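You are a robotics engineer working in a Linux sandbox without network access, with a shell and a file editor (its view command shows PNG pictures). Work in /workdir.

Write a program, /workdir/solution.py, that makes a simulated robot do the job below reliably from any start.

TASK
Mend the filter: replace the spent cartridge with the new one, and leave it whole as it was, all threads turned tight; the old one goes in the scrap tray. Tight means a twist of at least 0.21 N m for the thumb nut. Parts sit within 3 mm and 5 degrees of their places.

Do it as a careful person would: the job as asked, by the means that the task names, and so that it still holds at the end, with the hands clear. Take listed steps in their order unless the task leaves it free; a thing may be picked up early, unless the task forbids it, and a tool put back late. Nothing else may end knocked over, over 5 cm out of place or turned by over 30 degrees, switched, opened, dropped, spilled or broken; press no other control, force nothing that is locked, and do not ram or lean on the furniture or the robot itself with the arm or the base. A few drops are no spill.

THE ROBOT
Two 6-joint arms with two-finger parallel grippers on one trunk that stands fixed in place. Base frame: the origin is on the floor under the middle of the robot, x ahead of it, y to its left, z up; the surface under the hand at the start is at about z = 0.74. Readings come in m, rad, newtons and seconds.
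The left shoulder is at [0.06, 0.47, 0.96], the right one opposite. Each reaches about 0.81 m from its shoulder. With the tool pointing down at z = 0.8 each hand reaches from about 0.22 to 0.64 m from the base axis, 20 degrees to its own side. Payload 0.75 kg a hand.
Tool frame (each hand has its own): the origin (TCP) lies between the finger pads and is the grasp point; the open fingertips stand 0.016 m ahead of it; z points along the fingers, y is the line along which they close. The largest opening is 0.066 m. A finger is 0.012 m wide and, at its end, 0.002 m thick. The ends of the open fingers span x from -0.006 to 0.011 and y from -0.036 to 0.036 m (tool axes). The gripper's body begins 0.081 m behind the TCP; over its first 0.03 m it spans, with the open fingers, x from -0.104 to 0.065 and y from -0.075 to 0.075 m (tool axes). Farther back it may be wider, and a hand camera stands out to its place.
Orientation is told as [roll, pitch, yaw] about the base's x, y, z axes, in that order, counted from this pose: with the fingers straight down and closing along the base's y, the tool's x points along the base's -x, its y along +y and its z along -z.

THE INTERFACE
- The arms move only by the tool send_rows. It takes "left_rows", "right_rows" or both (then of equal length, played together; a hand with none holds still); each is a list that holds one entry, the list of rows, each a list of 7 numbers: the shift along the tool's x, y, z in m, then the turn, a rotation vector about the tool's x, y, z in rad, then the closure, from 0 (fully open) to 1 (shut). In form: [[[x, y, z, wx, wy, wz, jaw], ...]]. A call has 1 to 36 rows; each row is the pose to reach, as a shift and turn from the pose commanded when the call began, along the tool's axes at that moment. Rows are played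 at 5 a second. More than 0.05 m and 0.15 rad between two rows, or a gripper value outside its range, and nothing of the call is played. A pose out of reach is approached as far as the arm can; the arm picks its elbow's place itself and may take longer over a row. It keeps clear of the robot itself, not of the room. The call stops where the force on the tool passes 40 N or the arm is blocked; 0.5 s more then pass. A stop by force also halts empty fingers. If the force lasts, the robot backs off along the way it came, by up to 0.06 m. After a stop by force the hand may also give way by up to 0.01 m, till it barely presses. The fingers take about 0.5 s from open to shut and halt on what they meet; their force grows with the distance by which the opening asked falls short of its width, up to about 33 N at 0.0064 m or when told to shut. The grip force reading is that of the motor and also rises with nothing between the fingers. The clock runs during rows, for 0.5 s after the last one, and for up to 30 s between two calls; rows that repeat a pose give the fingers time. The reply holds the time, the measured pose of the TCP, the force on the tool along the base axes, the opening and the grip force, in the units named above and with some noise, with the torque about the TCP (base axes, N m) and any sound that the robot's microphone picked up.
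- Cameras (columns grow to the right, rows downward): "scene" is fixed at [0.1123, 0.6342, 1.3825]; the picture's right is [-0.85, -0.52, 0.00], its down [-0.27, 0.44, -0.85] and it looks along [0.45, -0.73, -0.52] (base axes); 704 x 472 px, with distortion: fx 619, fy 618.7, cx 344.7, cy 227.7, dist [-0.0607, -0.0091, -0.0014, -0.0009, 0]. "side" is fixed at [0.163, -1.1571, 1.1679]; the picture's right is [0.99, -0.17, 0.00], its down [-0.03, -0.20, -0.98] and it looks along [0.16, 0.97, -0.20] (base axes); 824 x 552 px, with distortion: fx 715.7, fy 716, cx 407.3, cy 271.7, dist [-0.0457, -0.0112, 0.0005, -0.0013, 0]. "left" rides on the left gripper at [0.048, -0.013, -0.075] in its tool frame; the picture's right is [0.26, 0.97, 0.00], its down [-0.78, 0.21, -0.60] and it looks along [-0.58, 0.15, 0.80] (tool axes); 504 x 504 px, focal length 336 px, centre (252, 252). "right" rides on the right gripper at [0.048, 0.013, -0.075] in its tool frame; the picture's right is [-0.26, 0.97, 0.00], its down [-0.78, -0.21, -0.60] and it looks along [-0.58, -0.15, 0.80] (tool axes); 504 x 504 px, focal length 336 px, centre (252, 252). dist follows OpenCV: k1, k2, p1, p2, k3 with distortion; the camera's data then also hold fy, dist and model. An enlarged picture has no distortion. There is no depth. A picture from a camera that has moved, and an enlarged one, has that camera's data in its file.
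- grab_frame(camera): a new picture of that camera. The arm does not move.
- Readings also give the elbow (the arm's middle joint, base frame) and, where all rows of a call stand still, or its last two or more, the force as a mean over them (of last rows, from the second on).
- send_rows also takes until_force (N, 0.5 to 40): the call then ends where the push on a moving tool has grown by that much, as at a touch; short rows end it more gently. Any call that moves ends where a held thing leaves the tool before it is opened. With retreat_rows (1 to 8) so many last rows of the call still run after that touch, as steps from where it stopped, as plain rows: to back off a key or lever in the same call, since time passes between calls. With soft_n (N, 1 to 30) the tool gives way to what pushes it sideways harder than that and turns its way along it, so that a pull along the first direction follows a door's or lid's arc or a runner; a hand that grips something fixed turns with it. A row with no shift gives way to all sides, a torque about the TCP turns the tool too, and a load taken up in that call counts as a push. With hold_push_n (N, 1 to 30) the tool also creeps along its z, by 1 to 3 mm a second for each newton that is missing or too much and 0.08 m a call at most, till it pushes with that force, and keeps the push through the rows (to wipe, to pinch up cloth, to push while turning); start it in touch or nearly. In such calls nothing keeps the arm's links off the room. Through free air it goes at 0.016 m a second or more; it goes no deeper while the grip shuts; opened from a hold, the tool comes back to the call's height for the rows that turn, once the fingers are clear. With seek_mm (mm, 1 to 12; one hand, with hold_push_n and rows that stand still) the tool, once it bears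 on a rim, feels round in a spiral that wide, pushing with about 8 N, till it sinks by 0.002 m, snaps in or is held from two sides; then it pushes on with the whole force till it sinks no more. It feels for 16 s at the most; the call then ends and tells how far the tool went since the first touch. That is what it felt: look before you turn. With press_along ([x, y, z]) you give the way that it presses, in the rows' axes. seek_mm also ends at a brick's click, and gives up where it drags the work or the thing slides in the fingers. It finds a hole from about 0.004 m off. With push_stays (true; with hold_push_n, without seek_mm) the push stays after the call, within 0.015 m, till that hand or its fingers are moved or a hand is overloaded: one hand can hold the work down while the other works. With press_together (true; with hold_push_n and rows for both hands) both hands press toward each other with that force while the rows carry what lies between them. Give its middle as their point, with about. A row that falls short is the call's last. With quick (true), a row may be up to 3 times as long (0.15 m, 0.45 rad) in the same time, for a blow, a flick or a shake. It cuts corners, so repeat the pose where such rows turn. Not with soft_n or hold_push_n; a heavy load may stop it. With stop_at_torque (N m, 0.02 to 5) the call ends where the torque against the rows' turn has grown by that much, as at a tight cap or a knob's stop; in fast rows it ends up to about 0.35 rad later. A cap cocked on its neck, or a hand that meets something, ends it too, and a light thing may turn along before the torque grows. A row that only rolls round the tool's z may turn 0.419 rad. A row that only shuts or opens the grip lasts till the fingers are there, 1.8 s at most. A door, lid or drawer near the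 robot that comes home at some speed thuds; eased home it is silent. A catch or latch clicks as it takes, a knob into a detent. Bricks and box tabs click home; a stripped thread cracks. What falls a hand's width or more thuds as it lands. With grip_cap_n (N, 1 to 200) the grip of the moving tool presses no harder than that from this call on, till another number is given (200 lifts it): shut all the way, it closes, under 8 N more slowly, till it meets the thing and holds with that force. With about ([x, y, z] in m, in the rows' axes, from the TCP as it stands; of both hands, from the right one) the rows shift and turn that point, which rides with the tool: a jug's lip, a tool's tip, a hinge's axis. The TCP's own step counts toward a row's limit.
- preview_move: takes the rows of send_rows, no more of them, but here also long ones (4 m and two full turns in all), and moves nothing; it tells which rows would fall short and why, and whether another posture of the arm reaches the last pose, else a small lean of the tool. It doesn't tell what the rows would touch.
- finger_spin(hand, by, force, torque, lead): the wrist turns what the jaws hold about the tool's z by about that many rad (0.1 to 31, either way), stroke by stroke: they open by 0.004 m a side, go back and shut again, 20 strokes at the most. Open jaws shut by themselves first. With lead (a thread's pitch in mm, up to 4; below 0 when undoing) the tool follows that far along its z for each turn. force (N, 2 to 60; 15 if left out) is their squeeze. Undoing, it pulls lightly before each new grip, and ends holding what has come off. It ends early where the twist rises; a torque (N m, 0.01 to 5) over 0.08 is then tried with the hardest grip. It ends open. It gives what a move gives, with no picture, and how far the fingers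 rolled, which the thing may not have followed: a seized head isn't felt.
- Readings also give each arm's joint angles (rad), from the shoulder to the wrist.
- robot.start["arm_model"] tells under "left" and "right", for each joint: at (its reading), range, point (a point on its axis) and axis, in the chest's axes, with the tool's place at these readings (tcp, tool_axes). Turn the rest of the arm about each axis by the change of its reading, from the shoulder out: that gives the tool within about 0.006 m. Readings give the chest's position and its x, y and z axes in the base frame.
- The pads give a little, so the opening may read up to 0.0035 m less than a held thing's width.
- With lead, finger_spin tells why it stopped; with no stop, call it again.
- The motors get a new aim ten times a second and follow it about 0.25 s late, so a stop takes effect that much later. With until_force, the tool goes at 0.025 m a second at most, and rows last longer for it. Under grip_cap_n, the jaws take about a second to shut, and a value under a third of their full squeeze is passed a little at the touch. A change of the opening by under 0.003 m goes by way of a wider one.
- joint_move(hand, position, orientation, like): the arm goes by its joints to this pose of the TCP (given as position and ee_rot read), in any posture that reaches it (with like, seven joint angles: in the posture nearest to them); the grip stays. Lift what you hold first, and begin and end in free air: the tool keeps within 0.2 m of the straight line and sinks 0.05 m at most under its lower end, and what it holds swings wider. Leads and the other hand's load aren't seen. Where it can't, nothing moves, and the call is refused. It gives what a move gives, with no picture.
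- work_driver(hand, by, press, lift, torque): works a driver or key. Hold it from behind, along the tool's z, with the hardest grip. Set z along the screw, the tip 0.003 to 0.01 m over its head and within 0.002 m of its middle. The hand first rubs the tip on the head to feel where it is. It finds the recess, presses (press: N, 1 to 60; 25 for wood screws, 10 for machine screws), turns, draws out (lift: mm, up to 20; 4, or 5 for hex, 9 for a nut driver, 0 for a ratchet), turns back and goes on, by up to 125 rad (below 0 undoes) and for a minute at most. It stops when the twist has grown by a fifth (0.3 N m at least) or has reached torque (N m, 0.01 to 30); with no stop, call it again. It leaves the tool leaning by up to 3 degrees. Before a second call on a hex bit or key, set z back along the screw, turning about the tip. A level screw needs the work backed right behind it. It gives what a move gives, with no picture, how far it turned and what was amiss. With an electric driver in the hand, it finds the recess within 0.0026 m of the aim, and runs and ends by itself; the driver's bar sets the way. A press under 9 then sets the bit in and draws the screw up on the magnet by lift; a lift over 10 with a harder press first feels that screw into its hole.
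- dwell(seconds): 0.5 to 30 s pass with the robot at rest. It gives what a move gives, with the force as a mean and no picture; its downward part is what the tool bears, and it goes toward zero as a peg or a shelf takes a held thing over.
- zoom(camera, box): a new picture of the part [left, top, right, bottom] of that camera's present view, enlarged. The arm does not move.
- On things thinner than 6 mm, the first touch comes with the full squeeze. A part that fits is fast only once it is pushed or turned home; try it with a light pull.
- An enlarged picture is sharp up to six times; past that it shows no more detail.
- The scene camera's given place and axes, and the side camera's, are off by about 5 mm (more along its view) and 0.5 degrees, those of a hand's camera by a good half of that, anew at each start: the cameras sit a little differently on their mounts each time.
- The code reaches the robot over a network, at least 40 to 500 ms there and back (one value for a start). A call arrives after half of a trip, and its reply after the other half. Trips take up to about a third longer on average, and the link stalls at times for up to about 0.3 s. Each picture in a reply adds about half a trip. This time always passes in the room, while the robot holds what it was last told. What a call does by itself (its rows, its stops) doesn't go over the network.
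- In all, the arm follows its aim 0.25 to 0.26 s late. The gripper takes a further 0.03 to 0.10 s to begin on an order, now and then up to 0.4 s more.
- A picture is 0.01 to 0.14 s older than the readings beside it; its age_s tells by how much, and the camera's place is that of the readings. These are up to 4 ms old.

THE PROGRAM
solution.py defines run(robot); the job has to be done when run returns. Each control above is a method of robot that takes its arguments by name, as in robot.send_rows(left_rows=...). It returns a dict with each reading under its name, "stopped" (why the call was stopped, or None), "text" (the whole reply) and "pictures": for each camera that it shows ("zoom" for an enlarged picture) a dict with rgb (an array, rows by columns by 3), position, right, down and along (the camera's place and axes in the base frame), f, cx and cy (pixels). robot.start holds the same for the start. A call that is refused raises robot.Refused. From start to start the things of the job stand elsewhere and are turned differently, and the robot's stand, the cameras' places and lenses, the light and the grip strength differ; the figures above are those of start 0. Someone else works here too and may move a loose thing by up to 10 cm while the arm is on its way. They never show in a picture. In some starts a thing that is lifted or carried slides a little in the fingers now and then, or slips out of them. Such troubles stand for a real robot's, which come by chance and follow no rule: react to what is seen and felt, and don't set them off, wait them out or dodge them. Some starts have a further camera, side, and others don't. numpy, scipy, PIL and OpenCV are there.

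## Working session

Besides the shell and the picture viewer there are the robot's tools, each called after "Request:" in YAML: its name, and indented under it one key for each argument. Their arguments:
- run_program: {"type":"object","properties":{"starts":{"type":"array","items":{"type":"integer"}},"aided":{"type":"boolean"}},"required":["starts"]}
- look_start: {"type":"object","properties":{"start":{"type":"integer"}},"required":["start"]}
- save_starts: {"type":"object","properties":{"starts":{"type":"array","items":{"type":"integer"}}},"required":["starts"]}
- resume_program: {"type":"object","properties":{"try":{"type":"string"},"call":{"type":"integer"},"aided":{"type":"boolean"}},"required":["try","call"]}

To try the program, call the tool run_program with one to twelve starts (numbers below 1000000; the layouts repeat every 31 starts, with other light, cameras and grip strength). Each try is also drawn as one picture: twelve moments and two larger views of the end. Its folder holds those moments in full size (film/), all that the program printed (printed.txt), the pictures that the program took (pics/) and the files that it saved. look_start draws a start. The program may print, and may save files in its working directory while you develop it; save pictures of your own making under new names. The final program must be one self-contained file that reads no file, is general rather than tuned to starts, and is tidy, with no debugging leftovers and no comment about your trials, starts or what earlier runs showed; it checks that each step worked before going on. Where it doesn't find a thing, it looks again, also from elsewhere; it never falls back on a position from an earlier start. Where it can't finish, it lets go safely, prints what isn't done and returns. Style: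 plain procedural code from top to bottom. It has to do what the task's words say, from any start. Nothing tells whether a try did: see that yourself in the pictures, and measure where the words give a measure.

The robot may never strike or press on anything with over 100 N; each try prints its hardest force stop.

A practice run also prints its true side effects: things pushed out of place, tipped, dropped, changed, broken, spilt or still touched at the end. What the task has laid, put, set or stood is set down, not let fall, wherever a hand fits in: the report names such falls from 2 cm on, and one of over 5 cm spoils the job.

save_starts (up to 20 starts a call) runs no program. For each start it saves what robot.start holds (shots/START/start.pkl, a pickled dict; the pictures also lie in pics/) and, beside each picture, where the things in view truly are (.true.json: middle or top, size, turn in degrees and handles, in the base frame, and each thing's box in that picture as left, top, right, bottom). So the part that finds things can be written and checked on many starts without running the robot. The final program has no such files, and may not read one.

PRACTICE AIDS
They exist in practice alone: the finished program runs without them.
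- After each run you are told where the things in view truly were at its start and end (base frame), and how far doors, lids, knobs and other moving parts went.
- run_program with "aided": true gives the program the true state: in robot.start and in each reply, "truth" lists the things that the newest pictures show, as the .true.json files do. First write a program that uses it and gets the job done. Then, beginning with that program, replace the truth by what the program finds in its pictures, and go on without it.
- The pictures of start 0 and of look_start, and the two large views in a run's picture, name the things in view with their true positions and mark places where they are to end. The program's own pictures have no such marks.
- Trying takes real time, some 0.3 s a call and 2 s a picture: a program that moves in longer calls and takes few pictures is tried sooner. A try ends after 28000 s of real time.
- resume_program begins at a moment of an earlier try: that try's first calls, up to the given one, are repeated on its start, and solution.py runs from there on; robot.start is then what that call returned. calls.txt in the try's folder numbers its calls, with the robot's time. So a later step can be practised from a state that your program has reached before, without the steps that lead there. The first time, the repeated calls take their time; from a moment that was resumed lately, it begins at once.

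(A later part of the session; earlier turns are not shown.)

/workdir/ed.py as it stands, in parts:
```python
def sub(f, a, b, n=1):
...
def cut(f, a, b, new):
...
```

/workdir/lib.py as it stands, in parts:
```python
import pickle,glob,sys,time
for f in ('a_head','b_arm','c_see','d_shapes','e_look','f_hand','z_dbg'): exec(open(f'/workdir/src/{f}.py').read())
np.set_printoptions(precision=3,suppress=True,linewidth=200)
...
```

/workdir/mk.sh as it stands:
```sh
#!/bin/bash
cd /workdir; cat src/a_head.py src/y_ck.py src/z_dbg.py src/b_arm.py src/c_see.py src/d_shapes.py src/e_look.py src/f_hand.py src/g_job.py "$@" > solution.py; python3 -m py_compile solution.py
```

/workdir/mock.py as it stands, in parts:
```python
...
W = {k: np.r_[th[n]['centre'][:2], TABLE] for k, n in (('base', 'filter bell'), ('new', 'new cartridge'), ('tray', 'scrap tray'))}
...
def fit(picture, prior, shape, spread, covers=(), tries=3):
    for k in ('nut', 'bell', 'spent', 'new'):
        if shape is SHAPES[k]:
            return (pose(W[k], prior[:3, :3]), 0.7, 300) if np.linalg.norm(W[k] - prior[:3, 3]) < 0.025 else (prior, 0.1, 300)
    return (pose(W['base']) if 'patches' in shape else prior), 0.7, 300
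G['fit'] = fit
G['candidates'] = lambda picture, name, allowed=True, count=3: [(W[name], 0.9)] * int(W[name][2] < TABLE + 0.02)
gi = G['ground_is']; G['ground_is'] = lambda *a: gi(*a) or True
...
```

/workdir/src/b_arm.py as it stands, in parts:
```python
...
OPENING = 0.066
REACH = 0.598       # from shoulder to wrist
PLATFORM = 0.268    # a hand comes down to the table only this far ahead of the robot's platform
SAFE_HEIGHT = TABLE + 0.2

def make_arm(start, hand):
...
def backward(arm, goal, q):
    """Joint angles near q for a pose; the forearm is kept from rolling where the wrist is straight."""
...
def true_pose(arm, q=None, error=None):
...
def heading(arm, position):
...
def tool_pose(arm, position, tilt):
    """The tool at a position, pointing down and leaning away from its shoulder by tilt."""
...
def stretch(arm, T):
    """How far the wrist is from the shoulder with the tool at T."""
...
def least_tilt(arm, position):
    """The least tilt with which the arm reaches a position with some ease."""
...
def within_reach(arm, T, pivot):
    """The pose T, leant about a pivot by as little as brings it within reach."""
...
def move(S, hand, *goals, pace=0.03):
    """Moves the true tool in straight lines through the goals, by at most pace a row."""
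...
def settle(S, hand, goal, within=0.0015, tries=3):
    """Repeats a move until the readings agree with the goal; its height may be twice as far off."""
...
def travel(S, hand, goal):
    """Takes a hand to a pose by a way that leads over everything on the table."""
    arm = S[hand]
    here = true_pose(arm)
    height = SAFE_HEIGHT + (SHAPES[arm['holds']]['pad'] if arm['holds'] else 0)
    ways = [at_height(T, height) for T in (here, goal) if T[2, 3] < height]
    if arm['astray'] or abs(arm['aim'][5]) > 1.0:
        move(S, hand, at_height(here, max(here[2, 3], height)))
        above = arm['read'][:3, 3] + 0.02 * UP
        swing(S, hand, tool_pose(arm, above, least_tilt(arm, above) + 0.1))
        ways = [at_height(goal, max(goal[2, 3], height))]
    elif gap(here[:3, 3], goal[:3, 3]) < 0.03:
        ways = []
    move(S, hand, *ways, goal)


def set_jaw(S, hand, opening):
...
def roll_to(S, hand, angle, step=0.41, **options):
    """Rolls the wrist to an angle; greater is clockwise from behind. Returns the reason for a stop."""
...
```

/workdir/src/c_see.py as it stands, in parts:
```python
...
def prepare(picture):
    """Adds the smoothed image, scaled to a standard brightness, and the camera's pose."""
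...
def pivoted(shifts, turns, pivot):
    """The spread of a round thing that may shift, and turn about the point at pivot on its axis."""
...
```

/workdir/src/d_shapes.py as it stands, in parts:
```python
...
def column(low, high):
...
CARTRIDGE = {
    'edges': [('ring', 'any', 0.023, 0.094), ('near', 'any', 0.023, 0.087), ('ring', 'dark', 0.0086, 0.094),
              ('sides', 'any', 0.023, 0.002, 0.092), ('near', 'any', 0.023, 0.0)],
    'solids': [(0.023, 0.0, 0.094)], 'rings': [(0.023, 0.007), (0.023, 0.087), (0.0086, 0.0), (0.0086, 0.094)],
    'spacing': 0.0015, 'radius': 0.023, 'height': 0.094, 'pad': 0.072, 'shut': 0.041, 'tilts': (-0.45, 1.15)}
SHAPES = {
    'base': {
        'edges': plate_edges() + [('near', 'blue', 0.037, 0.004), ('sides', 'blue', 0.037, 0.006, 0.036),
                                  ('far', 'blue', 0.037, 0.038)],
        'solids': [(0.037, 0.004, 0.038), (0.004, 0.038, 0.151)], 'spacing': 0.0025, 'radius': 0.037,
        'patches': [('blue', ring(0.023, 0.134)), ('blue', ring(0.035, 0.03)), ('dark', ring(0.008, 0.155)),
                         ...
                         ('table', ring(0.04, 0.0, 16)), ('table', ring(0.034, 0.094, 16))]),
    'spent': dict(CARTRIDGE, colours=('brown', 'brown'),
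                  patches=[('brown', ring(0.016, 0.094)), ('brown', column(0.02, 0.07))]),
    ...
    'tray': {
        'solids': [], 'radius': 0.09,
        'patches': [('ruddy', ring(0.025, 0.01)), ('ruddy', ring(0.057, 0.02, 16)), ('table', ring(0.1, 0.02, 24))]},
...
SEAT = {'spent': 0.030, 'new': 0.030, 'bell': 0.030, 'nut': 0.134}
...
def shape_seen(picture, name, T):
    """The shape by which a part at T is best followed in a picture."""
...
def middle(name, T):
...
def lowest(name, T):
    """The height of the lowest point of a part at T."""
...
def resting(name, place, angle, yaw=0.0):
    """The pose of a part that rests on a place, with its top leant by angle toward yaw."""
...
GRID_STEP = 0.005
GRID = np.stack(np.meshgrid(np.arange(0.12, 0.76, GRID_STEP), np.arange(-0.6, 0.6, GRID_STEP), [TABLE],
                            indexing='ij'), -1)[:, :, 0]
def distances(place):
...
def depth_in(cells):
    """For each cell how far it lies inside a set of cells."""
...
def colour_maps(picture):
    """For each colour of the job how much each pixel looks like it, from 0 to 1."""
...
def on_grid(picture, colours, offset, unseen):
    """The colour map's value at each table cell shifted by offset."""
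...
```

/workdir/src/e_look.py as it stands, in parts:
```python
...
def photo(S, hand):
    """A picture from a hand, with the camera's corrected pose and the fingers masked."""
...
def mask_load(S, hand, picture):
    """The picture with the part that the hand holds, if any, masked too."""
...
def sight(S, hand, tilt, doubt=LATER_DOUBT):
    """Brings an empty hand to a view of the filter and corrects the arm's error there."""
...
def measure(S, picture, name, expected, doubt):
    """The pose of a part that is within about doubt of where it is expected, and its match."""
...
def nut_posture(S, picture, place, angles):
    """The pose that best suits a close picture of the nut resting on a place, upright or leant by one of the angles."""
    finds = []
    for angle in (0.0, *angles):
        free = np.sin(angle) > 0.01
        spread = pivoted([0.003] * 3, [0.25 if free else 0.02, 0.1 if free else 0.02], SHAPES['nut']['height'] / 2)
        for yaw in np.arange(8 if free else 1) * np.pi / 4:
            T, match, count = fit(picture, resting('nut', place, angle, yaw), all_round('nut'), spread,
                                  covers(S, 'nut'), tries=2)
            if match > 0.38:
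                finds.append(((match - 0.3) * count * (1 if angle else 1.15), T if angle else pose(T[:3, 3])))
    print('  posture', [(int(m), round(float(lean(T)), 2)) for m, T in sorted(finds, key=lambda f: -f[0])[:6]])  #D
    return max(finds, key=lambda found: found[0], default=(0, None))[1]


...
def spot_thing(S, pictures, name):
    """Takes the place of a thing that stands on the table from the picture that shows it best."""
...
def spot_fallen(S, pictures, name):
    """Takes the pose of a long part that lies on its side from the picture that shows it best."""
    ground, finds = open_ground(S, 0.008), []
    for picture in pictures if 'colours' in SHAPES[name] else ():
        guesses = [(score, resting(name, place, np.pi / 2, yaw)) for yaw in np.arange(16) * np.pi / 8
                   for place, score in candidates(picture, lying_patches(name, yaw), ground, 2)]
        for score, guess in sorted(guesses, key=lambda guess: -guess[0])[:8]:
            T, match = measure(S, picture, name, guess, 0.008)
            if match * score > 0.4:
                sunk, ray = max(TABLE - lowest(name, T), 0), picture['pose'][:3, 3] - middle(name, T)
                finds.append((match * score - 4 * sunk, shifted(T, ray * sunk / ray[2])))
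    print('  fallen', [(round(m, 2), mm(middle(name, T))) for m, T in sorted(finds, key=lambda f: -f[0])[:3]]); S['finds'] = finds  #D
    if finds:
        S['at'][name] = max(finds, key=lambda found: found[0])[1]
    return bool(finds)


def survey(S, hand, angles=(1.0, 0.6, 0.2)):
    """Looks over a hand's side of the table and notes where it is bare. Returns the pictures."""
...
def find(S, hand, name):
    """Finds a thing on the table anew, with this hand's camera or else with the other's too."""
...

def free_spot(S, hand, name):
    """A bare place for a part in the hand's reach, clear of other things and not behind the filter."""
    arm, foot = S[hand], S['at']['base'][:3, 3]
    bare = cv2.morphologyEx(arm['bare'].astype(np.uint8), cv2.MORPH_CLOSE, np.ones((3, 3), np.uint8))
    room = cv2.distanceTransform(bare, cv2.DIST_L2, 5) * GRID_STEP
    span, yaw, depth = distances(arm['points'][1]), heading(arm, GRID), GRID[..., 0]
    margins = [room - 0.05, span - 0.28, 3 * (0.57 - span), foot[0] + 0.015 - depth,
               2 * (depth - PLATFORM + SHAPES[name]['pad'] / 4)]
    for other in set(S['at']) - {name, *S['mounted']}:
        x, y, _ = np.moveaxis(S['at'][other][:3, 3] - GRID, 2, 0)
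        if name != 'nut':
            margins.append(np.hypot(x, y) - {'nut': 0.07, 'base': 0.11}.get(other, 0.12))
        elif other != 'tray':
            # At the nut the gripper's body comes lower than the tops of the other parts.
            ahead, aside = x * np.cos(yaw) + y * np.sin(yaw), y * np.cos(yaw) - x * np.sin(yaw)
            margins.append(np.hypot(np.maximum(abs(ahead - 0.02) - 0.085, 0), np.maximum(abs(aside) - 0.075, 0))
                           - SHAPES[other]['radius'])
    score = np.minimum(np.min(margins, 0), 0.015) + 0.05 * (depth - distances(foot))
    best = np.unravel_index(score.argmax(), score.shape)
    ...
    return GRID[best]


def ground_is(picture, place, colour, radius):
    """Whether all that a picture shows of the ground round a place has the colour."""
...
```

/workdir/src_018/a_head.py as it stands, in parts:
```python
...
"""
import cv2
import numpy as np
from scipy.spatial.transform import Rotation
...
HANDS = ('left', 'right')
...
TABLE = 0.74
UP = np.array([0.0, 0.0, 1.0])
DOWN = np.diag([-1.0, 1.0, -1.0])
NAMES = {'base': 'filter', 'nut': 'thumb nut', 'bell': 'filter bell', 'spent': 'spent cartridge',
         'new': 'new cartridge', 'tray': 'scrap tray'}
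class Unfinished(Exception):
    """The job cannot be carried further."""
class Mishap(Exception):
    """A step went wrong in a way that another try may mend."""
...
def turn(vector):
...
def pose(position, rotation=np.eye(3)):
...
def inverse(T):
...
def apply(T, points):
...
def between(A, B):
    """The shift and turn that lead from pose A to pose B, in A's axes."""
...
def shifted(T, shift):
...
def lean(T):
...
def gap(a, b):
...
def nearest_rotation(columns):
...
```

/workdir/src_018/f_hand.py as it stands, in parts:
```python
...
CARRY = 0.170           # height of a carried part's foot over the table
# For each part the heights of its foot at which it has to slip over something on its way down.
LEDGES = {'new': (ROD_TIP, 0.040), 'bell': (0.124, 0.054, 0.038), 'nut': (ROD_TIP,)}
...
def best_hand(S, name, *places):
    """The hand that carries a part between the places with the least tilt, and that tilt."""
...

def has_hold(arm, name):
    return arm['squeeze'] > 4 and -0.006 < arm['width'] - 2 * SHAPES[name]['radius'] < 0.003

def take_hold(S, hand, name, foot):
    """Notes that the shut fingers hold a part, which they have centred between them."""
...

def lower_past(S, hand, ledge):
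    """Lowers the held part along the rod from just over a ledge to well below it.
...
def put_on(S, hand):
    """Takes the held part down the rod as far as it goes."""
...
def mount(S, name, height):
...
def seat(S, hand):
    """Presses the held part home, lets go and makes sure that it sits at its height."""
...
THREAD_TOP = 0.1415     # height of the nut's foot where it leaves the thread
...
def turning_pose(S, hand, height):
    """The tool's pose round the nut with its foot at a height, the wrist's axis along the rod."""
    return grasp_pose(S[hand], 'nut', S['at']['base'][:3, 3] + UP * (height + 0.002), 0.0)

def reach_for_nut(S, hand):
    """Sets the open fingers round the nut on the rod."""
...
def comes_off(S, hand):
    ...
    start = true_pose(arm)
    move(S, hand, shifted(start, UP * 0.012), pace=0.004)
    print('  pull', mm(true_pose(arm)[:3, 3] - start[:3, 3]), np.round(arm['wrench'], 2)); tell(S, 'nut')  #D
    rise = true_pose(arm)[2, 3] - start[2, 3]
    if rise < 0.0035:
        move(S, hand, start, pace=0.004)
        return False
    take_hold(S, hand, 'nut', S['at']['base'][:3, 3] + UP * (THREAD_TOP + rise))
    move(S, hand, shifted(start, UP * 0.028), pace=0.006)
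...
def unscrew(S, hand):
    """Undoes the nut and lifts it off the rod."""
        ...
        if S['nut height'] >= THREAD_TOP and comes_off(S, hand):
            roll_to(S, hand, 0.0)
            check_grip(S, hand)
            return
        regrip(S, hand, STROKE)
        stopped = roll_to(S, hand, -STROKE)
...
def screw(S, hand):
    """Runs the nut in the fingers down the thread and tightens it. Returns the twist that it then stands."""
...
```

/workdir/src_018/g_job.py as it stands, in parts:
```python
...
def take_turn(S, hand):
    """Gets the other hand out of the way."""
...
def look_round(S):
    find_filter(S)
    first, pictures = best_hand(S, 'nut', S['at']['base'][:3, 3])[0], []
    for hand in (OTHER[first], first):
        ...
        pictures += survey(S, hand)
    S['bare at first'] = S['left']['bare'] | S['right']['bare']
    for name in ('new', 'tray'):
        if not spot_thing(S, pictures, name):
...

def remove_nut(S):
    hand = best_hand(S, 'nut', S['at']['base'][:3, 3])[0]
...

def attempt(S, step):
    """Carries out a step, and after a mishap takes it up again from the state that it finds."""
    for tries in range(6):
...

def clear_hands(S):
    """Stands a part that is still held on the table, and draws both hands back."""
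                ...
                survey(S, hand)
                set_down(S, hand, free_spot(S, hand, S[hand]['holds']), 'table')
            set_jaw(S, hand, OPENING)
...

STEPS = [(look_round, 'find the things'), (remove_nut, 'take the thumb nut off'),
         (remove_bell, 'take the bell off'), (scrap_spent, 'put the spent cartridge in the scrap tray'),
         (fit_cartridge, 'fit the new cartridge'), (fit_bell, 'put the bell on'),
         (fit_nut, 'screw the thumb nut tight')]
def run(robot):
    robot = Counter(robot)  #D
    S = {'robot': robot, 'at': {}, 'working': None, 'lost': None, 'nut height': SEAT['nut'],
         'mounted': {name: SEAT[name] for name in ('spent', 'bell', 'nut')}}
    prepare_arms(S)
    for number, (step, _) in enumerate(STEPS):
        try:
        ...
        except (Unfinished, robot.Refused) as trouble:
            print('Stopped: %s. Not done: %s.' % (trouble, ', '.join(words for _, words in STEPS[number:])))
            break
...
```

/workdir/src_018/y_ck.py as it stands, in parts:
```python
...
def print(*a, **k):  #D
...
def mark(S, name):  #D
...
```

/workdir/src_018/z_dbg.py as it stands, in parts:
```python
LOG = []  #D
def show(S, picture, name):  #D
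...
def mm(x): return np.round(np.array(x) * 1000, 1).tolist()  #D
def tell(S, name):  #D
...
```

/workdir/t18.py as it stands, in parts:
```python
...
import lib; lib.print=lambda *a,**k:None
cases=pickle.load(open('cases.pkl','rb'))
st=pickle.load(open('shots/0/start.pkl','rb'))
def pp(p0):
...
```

```bash
cd /workdir; export OPENBLAS_NUM_THREADS=1; cat > e1.py <<'E'
from ed import *
sub('e_look.py','if match * score > 0.4:','if match * score > 0.35:')
sub('e_look.py',"; S['finds'] = finds  #D","  #D")
cut('e_look.py','def free_spot','def ground_is','')
sub('b_arm.py','''PLATFORM = 0.268    # a hand comes down to the table only this far ahead of the robot's platform
''','')
sub('b_arm.py','''    elif gap(here[:3, 3], goal[:3, 3]) < 0.03:
''','''    elif gap(here[:3, 3], goal[:3, 3]) < 0.03 and np.linalg.norm(between(here, goal)[3:]) < 0.5:
''')
sub('d_shapes.py',"""'spent': dict(CARTRIDGE, colours=('brown', 'brown'),""","""'spent': dict(CARTRIDGE, colours=('brown', 'brown'), tilts=(-0.45, 0.9),""")
open('src/f_plan.py','w').write('''# ---------------------------------------------------------------- choosing grips and places
#
# A grip's tilt is the angle between the fingers and the part's axis. Its roll is the angle
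# by which the hand is turned about the vertical from the direction of its arm.

PAD_AHEAD = 0.007       # from the TCP to the middle of the pads
CARRY = 0.170           # height of a carried part's foot over the table
MOST_ROLL = 2.85
TRUNK_FRONT = 0.15      # a hand near the table has to stay ahead of this


def hand_points():
    """Points on the outside of the open hand, in the tool's frame."""
    x, y, z = np.linspace(-0.104, 0.068, 14), np.linspace(-0.075, 0.075, 13), np.linspace(-0.19, -0.078, 8)
    body = [np.stack(np.meshgrid(*face), -1).reshape(-1, 3) for face in ((x, y, z[-1:]), (x[[0, -1]], y, z))]
    tip = np.array([[-0.004, 0.033, 0.008], [0.009, 0.04, 0.008]])
    root = np.array([[-0.026, 0.075, -0.05], [0.024, 0.062, -0.05]])
    finger = np.vstack([tip + share * (root - tip) for share in np.linspace(0, 1, 7)])
    return np.vstack([*body, finger, finger * [1, -1, 1]])


HAND_POINTS = hand_points()


def reliefs(S, name):
    """How high all but one part reach over each cell: as they are, and widened by one and by two cells."""
    foot = S['at']['base'][:3, 3]
    # What stands on ground that never was bare is taken to be low, except behind the filter.
    heights = np.where(S['bare'], 0, np.clip(2.5 * (GRID[..., 0] - foot[0] - 0.09), 0.028, 0.26))
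    heights[distances(S['at']['tray'][:3, 3]) < 0.05] = 0.004
    heights[GRID[..., 0] < TRUNK_FRONT] = 0.21
    for other in set(S['at']) - {name}:
        T = S['at'][other]
        for radius, low, high in SHAPES[other]['solids']:
            for point in apply(T, column(low, high)):
                top = point[2] + radius * np.sin(lean(T)) - TABLE
                heights = np.maximum(heights, top * (distances(point) < max(radius, 0.008)))
    return [TABLE + cv2.dilate(heights, np.ones((size, size), np.uint8)) for size in (1, 3, 5)]


def hindrance(arm, T, heights):
    """How badly the open hand fits in at a pose, and its arm reaches there: 0 with ease, over 9 not at all."""
    points = apply(T, HAND_POINTS)
    cells = np.clip(np.rint((points - GRID[0, 0])[:, :2] / GRID_STEP).astype(int), 0, np.array(GRID.shape[:2]) - 1)
    inside = [0.008 + np.max(level[cells[:, 0], cells[:, 1]] - points[:, 2]) for level in heights]
    wrist = stretch(arm, T)
    return np.clip(inside, 0, [0.05, 0.02, 0.02]) @ [200, 50, 20] + 100 * max(wrist - REACH, 0.16 - wrist, 0)


def grasp_pose(arm, name, T, tilt, roll=0.0):
    """The tool's pose round a part at T. A part that is not on end decides the roll itself."""
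    pad = apply(T, UP * SHAPES[name]['pad'])
    pad[2] = max(pad[2], TABLE + 0.012)
    if np.sin(lean(T)) > 0.15:
        roll += np.angle(complex(*T[:2, 2]) * np.exp(-1j * (heading(arm, pad) + roll)))
    facing = turn(UP * (heading(arm, pad) + np.clip(roll, -MOST_ROLL, MOST_ROLL)))
    slant = np.clip(tilt - lean(T), *SHAPES[name]['tilts'])
    return pose(pad, facing @ turn([0, -slant, 0]) @ DOWN) @ pose([0, 0, -PAD_AHEAD])


def grip_tilt(arm):
    return (np.arctan2(arm['grip'][2, 0], -arm['grip'][2, 2]) + 1) % (2 * np.pi) - 1


def release_lean(name, tilt):
    """How a part in a grip is set down: upright or nearly if the hand can lean so far, else on its side."""
    excess = tilt - SHAPES[name]['tilts'][1]
    return max(excess, 0.0 if excess < 0.25 else np.pi / 2)


def holding(arm, place):
    """The tool's pose that has the held part rest on a place, as far as the arm reaches."""
    T = resting(arm['holds'], place, arm['lean']) @ inverse(arm['grip'])
    for _ in range(2):
        yaw = heading(arm, T[:3, 3]) - np.arctan2(-T[0, 1], T[1, 1])
        T = pose(place, turn(UP * yaw)) @ pose(-place) @ T
    return within_reach(arm, T, place)


def own_hand(S, name):
    """The hand that is nearer to where a part belongs."""
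    place = S['at']['tray' if name == 'spent' else 'base'][:3, 3]
    return min(HANDS, key=lambda hand: gap(S[hand]['points'][1], place))


def rod_tilt(S, hand, name):
    """The tilt with which a hand takes a part up or down the rod."""
    top = S['at']['base'][:3, 3] + UP * (CARRY + SHAPES[name]['pad'] + PAD_AHEAD)
    return 0.0 if name == 'nut' else max(least_tilt(S[hand], top), 0.15)


def suits(S, hand, name, tilt):
    """Whether a part in such a grip can go straight to where it belongs."""
    if name in ('nut', 'spent'):
        return hand == own_hand(S, name) and (name == 'spent' or abs(tilt) < 0.08)
    return rod_tilt(S, hand, name) - 0.08 < tilt < 0.85


def choose_grip(S, name):
    """The hand, tilt and roll with which a part is held, or else is best taken."""
    for hand in HANDS:
        if S[hand]['holds'] == name:
            return hand, grip_tilt(S[hand]), 0.0
    if name in S['mounted']:
        return own_hand(S, name), rod_tilt(S, own_hand(S, name), name), 0.0
    postures = [S['at'][name]]
    if name in ('new', 'spent') and lean(postures[0]) > 0.5:
        postures.append(postures[0] @ pose(UP * SHAPES[name]['height'], turn([np.pi, 0, 0])))
    heights, choices = reliefs(S, name), []
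    for hand, T in product(HANDS, postures):
        arm, (least, most) = S[hand], SHAPES[name]['tilts']
        slants = np.arange(least, most, 0.15)
        if np.sin(lean(T)) > 0.15:
            rolls = [np.angle(complex(*T[:2, 2]) * np.exp(-1j * heading(arm, T[:3, 3])))]
        else:
            slants, rolls = [rod_tilt(S, hand, name), *slants], np.linspace(-MOST_ROLL, MOST_ROLL, 19)
        for slant in slants:
            tilt = lean(T) + slant
            release = release_lean(name, tilt)
            cost = (abs(tilt - release) + 1.5 * (not suits(S, hand, name, tilt)) + 0.1 * gap(arm['points'][1], T[:3, 3])
                    + 1.5 * (release > 1 and name != 'spent') + 0.5 * (name == 'nut') * release)
            choices += [(cost + 0.25 * abs(roll) + hindrance(arm, grasp_pose(arm, name, T, tilt, roll), heights),
                         hand, T, tilt, roll) for roll in rolls]
    cost, hand, S['at'][name], tilt, roll = min(choices, key=lambda choice: choice[0])
    print('grip', name, hand, 'cost %.2f tilt %.2f roll %.2f lean %.2f' % (cost, tilt, roll, lean(S['at'][name])), mm(middle(name, S['at'][name]) - S['at']['base'][:3, 3]))  #D
    if cost > 13:
        raise Unfinished('no hand can get at the %s' % NAMES[name])
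    return hand, tilt, roll


def free_spot(S, hand):
    """A bare place for the held part, not behind the filter, with room to set it down and to take it again."""
    arm, foot = S[hand], S['at']['base'][:3, 3]
    name, lying = arm['holds'], arm['lean'] > 1
    taker = own_hand(S, name) if name in ('nut', 'spent') else hand
    room = depth_in(cv2.morphologyEx(arm['bare'].astype(np.uint8), cv2.MORPH_CLOSE, np.ones((3, 3), np.uint8)))
    span, depth = distances(arm['points'][1]), GRID[..., 0]
    margins = [room - 0.05 - 0.2 * lying * SHAPES[name]['height'], span - 0.28, 3 * (0.57 - span), foot[0] + 0.015 - depth]
    margins += [distances(T[:3, 3] if other == 'tray' else middle(other, T))
                - (0.07 if 'nut' in (name, other) else 0.12)
                for other, T in S['at'].items() if other != name and other not in S['mounted']]
    score = (np.minimum(np.min(margins, 0), 0.015) + 0.05 * (depth - distances(foot)))[::2, ::2].ravel()
    heights, places, best = reliefs(S, name), GRID[::2, ::2].reshape(-1, 3), (-np.inf, None)
    for k in np.argsort(-score):
        if score[k] < best[0] or room[::2, ::2].ravel()[k] < 0.03:
            continue
        T = resting(name, places[k], np.pi / 2 * lying, heading(arm, places[k]))
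        again = grasp_pose(S[taker], name, T, 0.0 if lying else rod_tilt(S, taker, name))
        trouble = hindrance(arm, holding(arm, places[k]), heights) + 0.5 * hindrance(S[taker], again, heights)
        best = max(best, (score[k] - 0.015 * trouble, k, trouble))
    if best[0] < -0.08:
        raise Unfinished('there is no free place on the table')
    print('spot', name, mm(places[best[1]] - foot), 'margins', mm([m[::2, ::2].ravel()[best[1]] for m in margins]), 'trouble %.2f' % best[2]); LOG.append(dict(kind='bare', hand=hand, bare=arm['bare'].copy(), all=S['bare'].copy(), spot=places[best[1]], things={k: v.copy() for k, v in S['at'].items()}))  #D
    return places[best[1]]


''')
sub('a_head.py','import cv2\n','from itertools import product\n\nimport cv2\n')
sub('d_shapes.py',"'spacing': 0.0025, 'radius': 0.037,","'spacing': 0.0025, 'height': 0.151,")
sub('d_shapes.py',"'solids': [], 'radius': 0.09,","'solids': [], 'radius': 0.09, 'height': 0.028,")
sub('f_plan.py',"""    margins += [distances(T[:3, 3] if other == 'tray' else middle(other, T))
                - (0.07 if 'nut' in (name, other) else 0.12)
""","""    margins += [distances(middle(other, T)) - (0.07 if 'nut' in (name, other) else 0.12)
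""")
E
python3 e1.py; sed -i 's#src/e_look.py src/f_hand.py#src/e_look.py src/f_plan.py src/f_hand.py#' mk.sh; sed -i "s/'e_look','f_hand'/'e_look','f_plan','f_hand'/" lib.py; grep -n "\['base'\]\['radius'\]\|SHAPES\[other\]\['radius'\]" src/*.py
```

```text
(no output)
```

```bash
cd /workdir; export OPENBLAS_NUM_THREADS=1; cat > e1.py <<'E'
from ed import *
sub('f_plan.py','''        yaw = heading(arm, T[:3, 3]) - np.arctan2(-T[0, 1], T[1, 1])''','''        yaw = heading(arm, T[:3, 3]) + arm['roll'] - np.arctan2(-T[0, 1], T[1, 1])''')
cut('f_plan.py','def own_hand','def suits','''def own_hand(S, name):
    """The hand that is nearer to where a part belongs."""
    place = S['at']['tray' if name == 'spent' else 'base'][:3, 3]
    return min(HANDS, key=lambda hand: gap(S[hand]['points'][1], place))


def working_tilt(S, hand, name):
    """The tilt that a hand needs to carry a part over the rod, or a loose spent cartridge over the tray."""
    place = S['at']['tray' if name == 'spent' and name not in S['mounted'] else 'base'][:3, 3]
    top = place + UP * (CARRY + SHAPES[name]['pad'] + PAD_AHEAD)
    return 0.0 if name == 'nut' else max(least_tilt(S[hand], top), 0.15)


''')
sub('f_plan.py','rod_tilt','working_tilt',0)
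sub('f_plan.py',"abs(tilt) < 0.08)","abs(tilt) < 0.12)")
sub('f_plan.py',"name) - 0.08 < tilt < 0.85","name) - 0.12 < tilt < 0.95")
cut('f_plan.py',"        arm, (least, most) =","    cost, hand, S['at']","""        arm, wanted, slants = S[hand], working_tilt(S, hand, name), np.arange(*SHAPES[name]['tilts'], 0.15)
        if np.sin(lean(T)) > 0.15:
            rolls = [np.angle(complex(*T[:2, 2]) * np.exp(-1j * heading(arm, T[:3, 3])))]
        else:
            slants, rolls = [wanted, *slants], np.linspace(-MOST_ROLL, MOST_ROLL, 19)
        for tilt in lean(T) + np.array(slants):
            release = release_lean(name, tilt)
            cost = (wanted + abs(tilt - release - wanted) + 0.1 * gap(arm['points'][1], T[:3, 3])
                    + 1.5 * (not suits(S, hand, name, tilt)) + 1.5 * release * (name != 'spent'))
            choices += [(cost + 0.25 * abs(roll) + hindrance(arm, grasp_pose(arm, name, T, tilt, roll), heights),
                         hand, T, tilt, roll) for roll in rolls]
""")
sub('f_plan.py',"if cost > 13:","if cost > 14:")
sub('f_plan.py','''def grip_tilt''','''def approach(arm, name, T, tilt, roll=0.0, away=0.0):
    """The grasp pose as far as the arm reaches it, drawn back and up by away."""
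    tool = grasp_pose(arm, name, T, tilt, roll)
    return shifted(within_reach(arm, tool, apply(tool, UP * PAD_AHEAD)) @ pose([0, 0, -away]), UP * away)


def grip_tilt''')
cut('f_hand.py','PAD_AHEAD = ','# For each part the heights','')
cut('f_hand.py','def grasp_pose','def has_hold','')
cut('f_hand.py','def take_hold','def lower_past','''def take_hold(S, hand, name, T):
    """Notes that the shut fingers hold the part at T, which they have centred and squared between them."""
    arm, tool = S[hand], true_pose(S[hand])
    across, pad = tool[:3, 1], apply(T, UP * SHAPES[name]['pad'])
    axes = nearest_rotation([np.cross(across, T[:3, 2]), across, np.cross(np.cross(across, T[:3, 2]), across)])
    foot = pad - across * (across @ (pad - tool[:3, 3])) - axes[:, 2] * SHAPES[name]['pad']
    S['at'][name] = pose(foot, axes)
    arm['grip'], arm['holds'] = inverse(tool) @ S['at'][name], name
    arm['lean'], arm['roll'] = release_lean(name, grip_tilt(arm)), 0.0
    S['mounted'].pop(name, None)


def check_grip(S, hand):
    """Makes sure that the part is still held, and measures how it now sits in the fingers."""
    arm = S[hand]
    name = arm['holds']
    if not has_hold(arm, name):
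        raise Mishap('the %s has left the fingers' % NAMES[name])
    picture = photo(S, hand)
    spread = pivoted([0.002, 0.0007, 0.003], [0.015, 0.04], SHAPES[name]['pad'])
    for widen in (1, 3):
        T, match, count = fit(picture, S['at'][name], shape_seen(picture, name, S['at'][name]), spread * widen, tries=2)
        print('  grip', name, mm(between(S['at'][name], T))[:5], 'match %.2f' % match, count, 'w %.4f' % arm['width'], 'tilt %.2f' % grip_tilt(arm))  #D
        if match > 0.36:
            arm['grip'], S['at'][name] = inverse(true_pose(arm)) @ T, T
            break
    show(S, picture, 'grip'); tell(S, name)  #D
    return picture


def come_near(S, hand, name, tilt, roll):
    """Takes the open hand by way of a view of the filter to a close view of a part."""
    arm, T = S[hand], S['at'][name]
    sight(S, hand, max(tilt, 0.0))
    if abs(roll) > 1.0:
        travel(S, hand, tool_pose(arm, np.r_[T[:2, 3], SAFE_HEIGHT + 0.04], 0.0))
    travel(S, hand, approach(arm, name, T, tilt, roll, 0.03))


def close_in(S, hand, name, tilt, roll):
    """Brings the open fingers from a close view round a part, looking at each stage."""
    arm = S[hand]
    for doubt, away in ((0.008, 0.03), (0.004, 0.0), (0.002, 0.0)):
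        picture = photo(S, hand)
        seen, _ = measure(S, picture, name, S['at'][name], doubt)
        show(S, picture, name)  #D
        if seen is None:
            S['lost'] = name
            raise Mishap('the %s is not where it was' % NAMES[name])
        S['at'][name] = seen
        settle(S, hand, approach(arm, name, seen, tilt, roll, away), 0.002 + 0.04 * away, 2)


def shut_on(S, hand, name):
    """Shuts the fingers as far as a firm hold of the part needs."""
    set_jaw(S, hand, SHAPES[name]['shut'])
    if not has_hold(S[hand], name):
        S['lost'] = name
        raise Mishap('the fingers missed the %s' % NAMES[name])


def lift(S, hand):
    """Lifts the held part straight up to the height at which it is carried, and unrolls the wrist."""
    arm = S[hand]
    T, pad = S['at'][arm['holds']], SHAPES[arm['holds']]['pad']
    rise = UP * (TABLE + CARRY + pad - apply(T, UP * pad)[2])
    move(S, hand, within_reach(arm, shifted(true_pose(arm), rise), T[:3, 3] + rise), pace=0.015)
    if abs(arm['aim'][5]) > 1.0:
        roll_to(S, hand, 0.0)
    check_grip(S, hand)


def pick(S, hand, name, tilt, roll):
    """Takes a part from the table, or off the rod."""
    if name == 'nut' and name in S['mounted']:
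        unscrew(S, hand)
    else:
        come_near(S, hand, name, tilt, roll)
        close_in(S, hand, name, tilt, roll)
        shut_on(S, hand, name)
        take_hold(S, hand, name, S['at'][name])
        tell(S, name)  #D
    lift(S, hand)


def carry(S, hand, place):
    """Carries the lifted part to above a place. Returns the picture taken there."""
    move(S, hand, holding(S[hand], np.r_[place[:2], TABLE + CARRY]), pace=0.02)
    return check_grip(S, hand)


def let_go(S, hand):
    """Opens the fingers and draws them off the part. Returns where its foot then is."""
    arm = S[hand]
    name, arm['holds'], upright = arm['holds'], None, arm['lean'] < 1
    S['lost'] = name
    set_jaw(S, hand, OPENING)
    move(S, hand, shifted(true_pose(arm) @ pose([0, 0, -0.025]), UP * 0.03), pace=0.015)
    picture = photo(S, hand)
    expected = pose(S['at'][name][:3, 3]) if upright else S['at'][name]
    seen, _ = measure(S, picture, name, expected, 0.004 if upright else 0.008)
    show(S, picture, 'left ' + name); tell(S, name)  #D
    if seen is None:
        raise Mishap('the %s is not as it was put' % NAMES[name])
    S['lost'], S['at'][name] = None, seen
    return seen[:3, 3]


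def set_down(S, hand, place, colour):
    """Sets the held part on a place, if the ground there still has its colour."""
    arm = S[hand]
    name = arm['holds']
    if not ground_is(mask_load(S, hand, carry(S, hand, place)), place, colour, 0.04):
        raise Mishap('the place for the %s has changed' % NAMES[name])
    move(S, hand, holding(arm, place + UP * 0.028), pace=0.02)
    check_grip(S, hand)
    move(S, hand, holding(arm, place - UP * 0.002), pace=0.006)
    print('  down', mm(S['at'][name][:3, 3] - place), 'low %.4f' % (lowest(name, S['at'][name]) - place[2]), np.round(arm['wrench'], 2))  #D
    if lowest(name, S['at'][name]) - place[2] > 0.012:
        raise Mishap('the %s has come down on something' % NAMES[name])
    let_go(S, hand)


''')
sub('f_hand.py',"return grasp_pose(S[hand], 'nut', S['at']['base'][:3, 3] + UP * (height + 0.002), 0.0)","return approach(S[hand], 'nut', shifted(S['at']['base'], UP * (height + 0.002)), 0.0)")
sub('f_hand.py','shifted(start, UP * 0.012), pace=0.004','shifted(start, UP * 0.015), pace=0.004')
sub('f_hand.py','if rise < 0.0035:','if rise < 0.003:')
sub('f_hand.py',"S['at']['base'][:3, 3] + UP * (THREAD_TOP + rise))","shifted(S['at']['base'], UP * (THREAD_TOP + rise)))")
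sub('f_hand.py','''            roll_to(S, hand, 0.0)
            check_grip(S, hand)
            return
''','''            return
''')
sub('e_look.py',"spread = pivoted([0.003] * 3, [0.25","spread = pivoted([0.004] * 3, [0.25")

sub('g_job.py',"first, pictures = best_hand(S, 'nut', S['at']['base'][:3, 3])[0], []","first, pictures = own_hand(S, 'nut'), []")
sub('g_job.py',"    S['bare at first'] = S['left']['bare'] | S['right']['bare']\n","")
sub('g_job.py',"for name in ('new', 'tray'):","for name in ('tray', 'new'):")
cut('g_job.py','def remove_nut','def clear_hands','''def put_aside(S, name):
    """Takes a part from where it is and sets it on a free place of the table."""
    hand, tilt, roll = choose_grip(S, name)
    take_turn(S, hand)
    pictures = survey(S, hand)
    if name != 'new' and 'new' not in S['mounted']:
        spot_thing(S, pictures, 'new')
    if not S[hand]['holds']:
        pick(S, hand, name, tilt, roll)
    set_down(S, hand, free_spot(S, hand), 'table')
    if name == 'nut' and S[hand]['lean'] > 0:
        examine_nut(S)


def fetch(S, name):
    """Gets a part into a grip that suits its task, if need be by setting it down between. Returns the hand."""
    for _ in range(6):
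        hand, tilt, roll = choose_grip(S, name)
        take_turn(S, hand)
        if not suits(S, hand, name, tilt):
            put_aside(S, name)
        elif not S[hand]['holds']:
            pick(S, hand, name, tilt, roll)
        else:
            return hand
    raise Unfinished('the %s cannot be gripped the right way' % NAMES[name])


def scrap(S, name):
    """Sets a part in the middle of the tray; one that has to lie is laid along it."""
    hand = own_hand(S, name)
    take_turn(S, hand)
    find(S, hand, 'tray')
    arm, tray = S[fetch(S, name)], S['at']['tray'][:3, 3]
    if arm['lean'] > 1:
        along = np.linalg.eigh(np.cov(GRID[~arm['bare'] & (distances(tray) < 0.1)][:, :2].T))[1][:, 1]
        arm['roll'] = np.arctan(np.tan(np.arctan2(along[1], along[0]) - heading(arm, tray)))
    set_down(S, hand, tray + UP * 0.004, 'ruddy')
    find(S, hand, 'tray')
    print('  tray', mm(middle(name, S['at'][name]) - S['at']['tray'][:3, 3]))  #D
    if gap(middle(name, S['at'][name]), S['at']['tray'][:3, 3]) > 0.05:
        raise Mishap('the %s is not in the tray' % NAMES[name])


def fit_part(S, name):
    hand = fetch(S, name)
    put_on(S, hand)
    seat(S, hand)


def fit_nut(S, name):
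    hand, base = own_hand(S, name), S['at']['base']
    if name in S['mounted']:
        take_turn(S, hand)
        reach_for_nut(S, hand)
        shut_on(S, hand, name)
    else:
        put_on(S, fetch(S, name))
        mark(S, 'nut_on')  #D
        S['nut height'] = THREAD_TOP
    S[hand]['holds'], S['lost'] = None, name
    reached = screw(S, hand)
    take_hold(S, hand, name, shifted(base, UP * SEAT[name]))
    foot = let_go(S, hand)
    print('  seated nut', mm(foot - base[:3, 3]))  #D
    mount(S, name, SEAT[name])
    if foot[2] - TABLE - SEAT[name] > 0.005:
        S['nut height'] = THREAD_TOP
        unscrew(S, hand)
        raise Mishap('the thumb nut jammed above the bell')
    print('The thumb nut was tightened with %.2f N m.' % reached)


def examine_nut(S):
    """Looks from close by which way up the nut rests on the table."""
    hand, tilt, roll = choose_grip(S, 'nut')
    take_turn(S, hand)
    come_near(S, hand, 'nut', tilt, roll)
    picture = photo(S, hand)
    T = nut_posture(S, picture, np.r_[middle('nut', S['at']['nut'])[:2], TABLE], (0.72, np.pi / 2, np.pi))
    show(S, picture, 'examine')  #D
    if T is None:
        S['lost'] = 'nut'
        raise Mishap('the thumb nut is not where it was')
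    S['at']['nut'] = T
    tell(S, 'nut')  #D


def look_on_rod(S, hand, name):
    """Tells whether a lost part sits on the rod, and notes it there."""
    axis = S['at']['base'][:3, 3]
    S['mounted'].pop(name, None)
    sight(S, hand, 0.15)
    picture = photo(S, hand)
    if name == 'nut':
        seen = nut_posture(S, picture, axis + UP * THREAD_TOP, (0.35, 0.6))
    else:
        heights = [SEAT[name] + 0.003] + [z for z in LEDGES.get(name, ()) if z < 0.1]
        seen, _ = max((measure(S, picture, name, pose(axis + UP * z), 0.003) for z in heights), key=lambda m: m[1])
    show(S, picture, 'on rod?')  #D
    if seen is None or gap(seen[:3, 3], axis) > 0.012:
        return False
    S['at'][name] = seen
    tell(S, name)  #D
    if lean(seen) < 0.15:
        mount(S, name, max(seen[2, 3] - TABLE, SEAT[name]))
    return True


def recover(S):
    """After a mishap: gets the working hand into free air and looks for a part that is lost."""
    hand = S['working']
    arm = S[hand]
    show(S, photo(S, hand), 'mishap'); print('   truth', [(t['name'], t.get('centre'), t.get('tilt')) for t in S['reply'].get('truth', []) if t['name'] in NAMES.values()])  #D
    if arm['holds'] and has_hold(arm, arm['holds']):
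        lift(S, hand)
        if arm['astray']:
            travel(S, hand, shifted(true_pose(arm), UP * 0.03))
        return
    S['lost'], arm['holds'] = arm['holds'] or S['lost'], None
    set_jaw(S, hand, OPENING)
    if S['lost'] and not look_on_rod(S, hand, S['lost']):
        find(S, hand, S['lost'])
        if S['lost'] == 'nut':
            examine_nut(S)
    S['lost'] = None


def attempt(S, step, *names):
    """Carries out a step, and after a mishap takes it up again from the state that it finds."""
    for tries in range(8):
        try:
            if tries:
                recover(S)
            return step(S, *names)
        except Mishap as mishap:
            print('Trying again:', mishap)
    raise Unfinished('it kept going wrong')


''')
sub('g_job.py',"free_spot(S, hand, S[hand]['holds'])","free_spot(S, hand)")
cut('g_job.py','STEPS = [','def run','''STEPS = [('find the things', look_round), ('take the thumb nut off', put_aside, 'nut'),
         ('take the bell off', put_aside, 'bell'), ('put the spent cartridge in the scrap tray', scrap, 'spent'),
         ('fit the new cartridge', fit_part, 'new'), ('put the bell on', fit_part, 'bell'),
         ('screw the thumb nut tight', fit_nut, 'nut')]


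''')
sub('g_job.py',"S = {'robot': robot, 'at': {}, 'working'","S = {'robot': robot, 'at': {}, 'bare': False, 'working'")
sub('g_job.py',"for number, (step, _) in enumerate(STEPS):","for number, (_, *step) in enumerate(STEPS):")
sub('g_job.py',"attempt(S, step)\n","attempt(S, *step)\n")
sub('g_job.py',"', '.join(words for _, words in STEPS[number:])","', '.join(words for words, *_ in STEPS[number:])")
E
python3 e1.py; ./mk.sh; python3 - <<'E'
s=open('/workdir/mock.py').read()
s=s.replace("""G['candidates'] = lambda picture, name, allowed=True, count=3: [(W[name], 0.9)] * int(W[name][2] < TABLE + 0.02)""",
"""G['candidates'] = lambda picture, patches, allowed=True, count=3, apart=0: [(W[k], 0.95) for k in W if SHAPES[k]['patches'] is patches and W[k][2] < TABLE + 0.02]""")
s=s.replace("if shape is SHAPES[k]:","if shape.get('solids') is SHAPES[k]['solids'] and shape.get('colours') == SHAPES[k].get('colours'):")
s=s.replace("return (pose(W[k], prior[:3, :3]), 0.7, 300) if np.linalg.norm(W[k] - prior[:3, 3]) < 0.025 else","return (pose(W[k], prior[:3, :3]), 0.7, 300) if np.linalg.norm(W[k] - prior[:3, 3]) < 0.025 and lean(prior) < 0.3 else")
open('/workdir/mock.py','w').write(s)
E
(timeout 500 python3 mock.py 0 > /tmp/a.txt 2>&1; grep -E "^(grip|spot)" /tmp/mock/dbg.txt | cut -c1-200; tail -5 /tmp/a.txt)
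```

```text
spot nut [-3.0, 180.0, 0.0] margins [197.7, 178.1, 335.8, 18.0, 110.0, 325.1, 50.2] trouble 0.00
spot bell [-3.0, 270.0, 0.0] margins [162.7, 131.5, 475.5, 18.0, 150.0, 19.9, 365.1, 75.5] trouble 0.00
grip new left cost 0.27 tilt 0.22 roll -0.00 lean 0.00 [-86.0, 93.0, 47.0]
grip bell left cost 0.29 tilt 0.25 roll -0.00 lean 0.00 [-3.1, 270.1, 49.9]
grip nut left cost 0.05 tilt 0.00 roll -0.00 lean 0.00 [-3.1, 180.1, 8.4]
The thumb nut was tightened with 0.35 N m.
end t 438 {'base': [0.0, 0.0, 0.0], 'new': [-0.0, 0.0, 30.0], 'tray': [-10.0, -215.0, 0.0], 'spent': [-10.0, -215.0, 2.0], 'bell': [-0.0, 0.0, 30.0], 'nut': [0.0, 0.0, 134.0]}
```

```bash
cd /workdir; export OPENBLAS_NUM_THREADS=1; cat > t22.py <<'E'
from lib import *
import lib,builtins
out=[]
lib.print=lambda *a,**k: out.append(' '.join(map(str,a)))
cases=pickle.load(open('cases.pkl','rb'))
def pp(p0):
    p=prepare(p0); p['pose']=p0['pose']; p['masked']=p0['masked']; return p
st=pickle.load(open('shots/0/start.pkl','rb'))
for c in cases[int(sys.argv[1])::2]:
    name=c['name']; P=[pp(p) for p in c['pics']]
    b=lambda ps:np.any([on_grid(p, colour_maps(p)['table'], 0, 0.0) > 0.5 for p in ps], 0)
    S={'at':dict(c['pics'][0]['things']),'bare':b(list(map(pp,c['first']))+P)}
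    S['mounted']={k:0.03 for k in ('spent','bell') if k in S['at'] and gap(S['at'][k][:3,3],S['at']['base'][:3,3])<0.01}
    for h in HANDS: S[h]=make_arm(st,h); S[h]['bare']=b(P)
    how='stand' if spot_thing(S,P[:2],name) or spot_thing(S,P[2:],name) else 'fallen' if spot_fallen(S,P,name) else None
    out.clear(); t0=time.time()
    try:
        hand,tilt,roll=choose_grip(S,name); arm=S[hand]
        tool=approach(arm,name,S['at'][name],tilt,roll); q0=arm['at'].copy(); q0=backward(arm,tool_pose(arm,tool[:3,3],0),q0); q0[5]=roll*arm['spin']*-1
        arm['q']=backward(arm,tool,q0); take_hold(S,hand,name,S['at'][name])
        s=suits(S,hand,name,tilt)
        if not s: free_spot(S,hand)
    except Unfinished as e: out.append(str(e))
    builtins.print(c['run'][9:],' | '.join(o.replace('.0,',',').replace('.0]',']') for o in out)[5:210],'q5 %.2f q7 %.2f'%(arm['q'][3],arm['q'][5]),'%.0fs'%(time.time()-t0),flush=True)
E
(python3 t22.py 0 > /tmp/a.txt & python3 t22.py 1 > /tmp/b.txt; wait); cat /tmp/a.txt /tmp/b.txt | sort -k2,2 | sed 's/margins.*trouble/tr/'
```

```text
0 bell left cost 0.32 tilt 0.27 roll -0.00 lean 0.00 [8.7, 134.7, 52] q5 0.00 q7 -0.00 0s
10 bell left cost 0.19 tilt 0.15 roll -0.00 lean 0.00 [-0.3, 182.4, 52] q5 0.00 q7 -0.00 0s
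18 bell left cost 5.10 tilt 2.03 roll -1.74 lean 1.73 [-106.5, 8.4, 36.4] | spot bell [-7.3, 234.4, 0] tr 0.00 q5 0.30 q7 -1.76 0s
19 bell right cost 5.16 tilt 1.28 roll 2.45 lean 1.58 [-16.8, -105.5, 29.5] | spot bell [-71.4, 114.4, 0] tr 0.40 q5 -0.48 q7 -1.78 0s
2 bell left cost 4.66 tilt 1.77 roll 2.24 lean 1.92 [-0.3, 195.2, 44.3] | spot bell [-104.4, 214.9, 0] tr 0.00 q5 0.20 q7 1.87 0s
23 bell right cost 5.00 tilt 1.74 roll 2.81 lean 1.59 [-146.5, -89, 29.9] | spot bell [-139.3, -195.5, 0] tr 0.03 q5 0.07 q7 -2.81 0s
3 bell left cost 0.42 tilt 0.38 roll -0.00 lean 0.00 [-45.6, 181.9, 52] q5 0.00 q7 -0.00 0s
5 bell left cost 8.93 tilt 2.36 roll -2.72 lean 1.61 [-161.6, 102, 31.1] | spot bell [-80.5, 185, 0] tr 0.20 q5 0.25 q7 -2.91 0s
8 bell left cost 3.70 tilt 1.13 roll 2.49 lean 1.58 [-82.3, 97.4, 29.3] | spot bell [-6.2, 189.4, 0] tr 0.00 q5 0.86 q7 1.41 0s
9 bell left cost 0.35 tilt 0.30 roll -0.00 lean 0.00 [-77.8, 69.8, 52] q5 0.00 q7 -0.00 0s
0 new left cost 0.29 tilt 0.24 roll -0.00 lean 0.00 [-80.8, 100.5, 47] q5 0.00 q7 -0.00 0s
10 new left cost 0.19 tilt 0.15 roll -0.00 lean 0.00 [-64, 109.7, 47] q5 0.00 q7 -0.00 0s
13 new left cost 0.19 tilt 0.15 roll -0.00 lean 0.00 [-64, 181.1, 47] q5 0.00 q7 -0.00 0s
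18 new right cost 0.21 tilt 0.15 roll -0.00 lean 0.00 [-99.8, 128.5, 47] q5 -0.00 q7 -0.00 0s
19 new right cost 14.33 tilt 1.07 roll 1.22 lean 1.52 [149, -160.5, 28.9] | no hand can get at the new cartridge q5 -0.48 q7 -1.78 0s
23 new left cost 3.47 tilt 1.30 roll -1.51 lean 1.60 [68, 177.9, 25.2] | spot new [-9.3, 154.5, 0] tr 0.00 q5 -0.29 q7 -1.22 0s
3 new left cost 3.68 tilt 1.29 roll -3.01 lean 1.59 [107.8, 50.7, 23.9] | spot new [-0.6, 148.9, 0] tr 0.00 q5 -0.12 q7 -2.76 0s
5 new left cost 0.19 tilt 0.15 roll -0.00 lean 0.00 [9.8, 176.8, 47] q5 0.00 q7 -0.00 0s
8 new left cost 0.19 tilt 0.15 roll -0.00 lean 0.00 [-139.3, 87.4, 47] q5 0.00 q7 -0.00 0s
9 new left cost 1.91 tilt 0.95 roll -0.86 lean 1.40 [-29.6, 205.4, 30.8] q5 -0.26 q7 -0.54 0s
10 nut left cost 3.86 tilt 0.60 roll -1.27 lean 0.00 [-0.5, 112.7, 10.5] | spot nut [-107.6, -82, 0] tr 0.00 q5 0.82 q7 -2.14 0s
13 nut left cost 0.85 tilt 0.00 roll -1.58 lean 0.00 [-93.1, -53.6, 10.5] q5 -0.00 q7 -1.58 0s
2 nut left cost 0.12 tilt 0.00 roll 0.32 lean 0.00 [-13.5, 152.4, 10.5] q5 0.00 q7 0.32 0s
23 nut right cost 0.13 tilt 0.00 roll -0.00 lean 0.00 [-101.8, 61.5, 10.5] q5 -0.00 q7 -0.00 0s
3 nut left cost 2.00 tilt 0.45 roll -0.00 lean 0.00 [-61.4, 98.3, 10.5] | spot nut [-120.6, 48.9, 0] tr 0.00 q5 0.00 q7 -0.00 0s
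5 nut left cost 0.05 tilt 0.00 roll -0.00 lean 0.00 [-119.9, -56.8, 10.5] q5 0.00 q7 -0.00 0s
10 spent right cost 0.49 tilt 1.73 roll 0.91 lean 1.58 [-146.8, -151.2, 24.1] q5 0.14 q7 -0.92 0s
13 spent right cost 1.07 tilt 0.61 roll 1.61 lean 1.06 [39.4, -314.9, 42.9] q5 -0.46 q7 -1.10 0s
18 spent right cost 2.71 tilt 1.13 roll 1.30 lean 1.58 [-4.4, -259.8, 28.2] q5 -0.41 q7 -0.67 0s
19 spent right cost 2.55 tilt 1.42 roll -2.66 lean 1.57 [-156.6, -77.1, 23.5] q5 0.20 q7 2.33 0s
23 spent right cost 1.32 tilt 1.72 roll 1.19 lean 1.57 [-43, -266.2, 24.6] q5 0.22 q7 -1.26 0s
3 spent right cost 0.55 tilt 1.73 roll 0.86 lean 1.88 [-47.1, -259.8, 38.3] q5 -0.12 q7 -0.61 0s
5 spent right cost 4.14 tilt 1.60 roll 0.89 lean 1.60 [11.2, -208.6, 24.4] q5 -0.00 q7 -0.78 0s
8 spent right cost 0.82 tilt 1.76 roll -2.31 lean 1.31 [-1.3, -242.1, 37.7] q5 -0.32 q7 2.46 0s
9 spent right cost 0.53 tilt 1.69 roll 1.24 lean 1.54 [-21.5, -247.6, 28.3] q5 0.19 q7 -1.28 0s
```

```bash
cd /workdir; export OPENBLAS_NUM_THREADS=1; cat > exp9.py <<'E'

send_, carry_ = send, carry
def send(S, hand, rows, **options):
    if S.get('drop') is not None:
        k = int(S['drop'] * (len(rows) - 3)); S['drop'] = None
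        rows = [list(r) for r in rows]
        for r in rows[k:]: r[6] = 0.0
        S[hand]['jaw'] = 0.0
        send_(S, hand, rows[:k + 3], **options)
        S[hand]['astray'] = True
        raise Mishap('forced drop of ' + S[hand]['holds'])
    return send_(S, hand, rows, **options)
def carry(S, hand, place):
    name = S[hand]['holds']
    if 'rng' not in S:
        S['rng'] = np.random.default_rng(int(abs(S['robot'].start['left_position'][0]) * 1e4) + 5); S['todo'] = set(DROPS)
    key = (name, bool(gap(place, S['at']['base'][:3, 3]) < 0.01))
    if key in S['todo']:
        S['todo'].remove(key); S['drop'] = S['rng'].uniform(*DROPS[key])
    return carry_(S, hand, place)
DROPS = {('spent', False): (0.4, 0.9), ('new', True): (0.2, 0.8), ('bell', True): (0.2, 0.8), ('nut', True): (0.1, 1.0)}
E
./mk.sh exp9.py; cat > rep.sh <<'E'
#!/bin/bash
# key lines of a run: rep.sh 021_start3
grep -E "^(grip|spot|Trying|Stopped|The |SOUND|STOP|== mark|  posture|  fallen|  down|  tray)|Error|line [0-9]" /workdir/runs/$1/dbg.txt | sed 's/margins.*trouble/tr/; s/np.float64//g' | cut -c1-${2:-150}
E
chmod +x rep.sh
```

```text
(no output)
```

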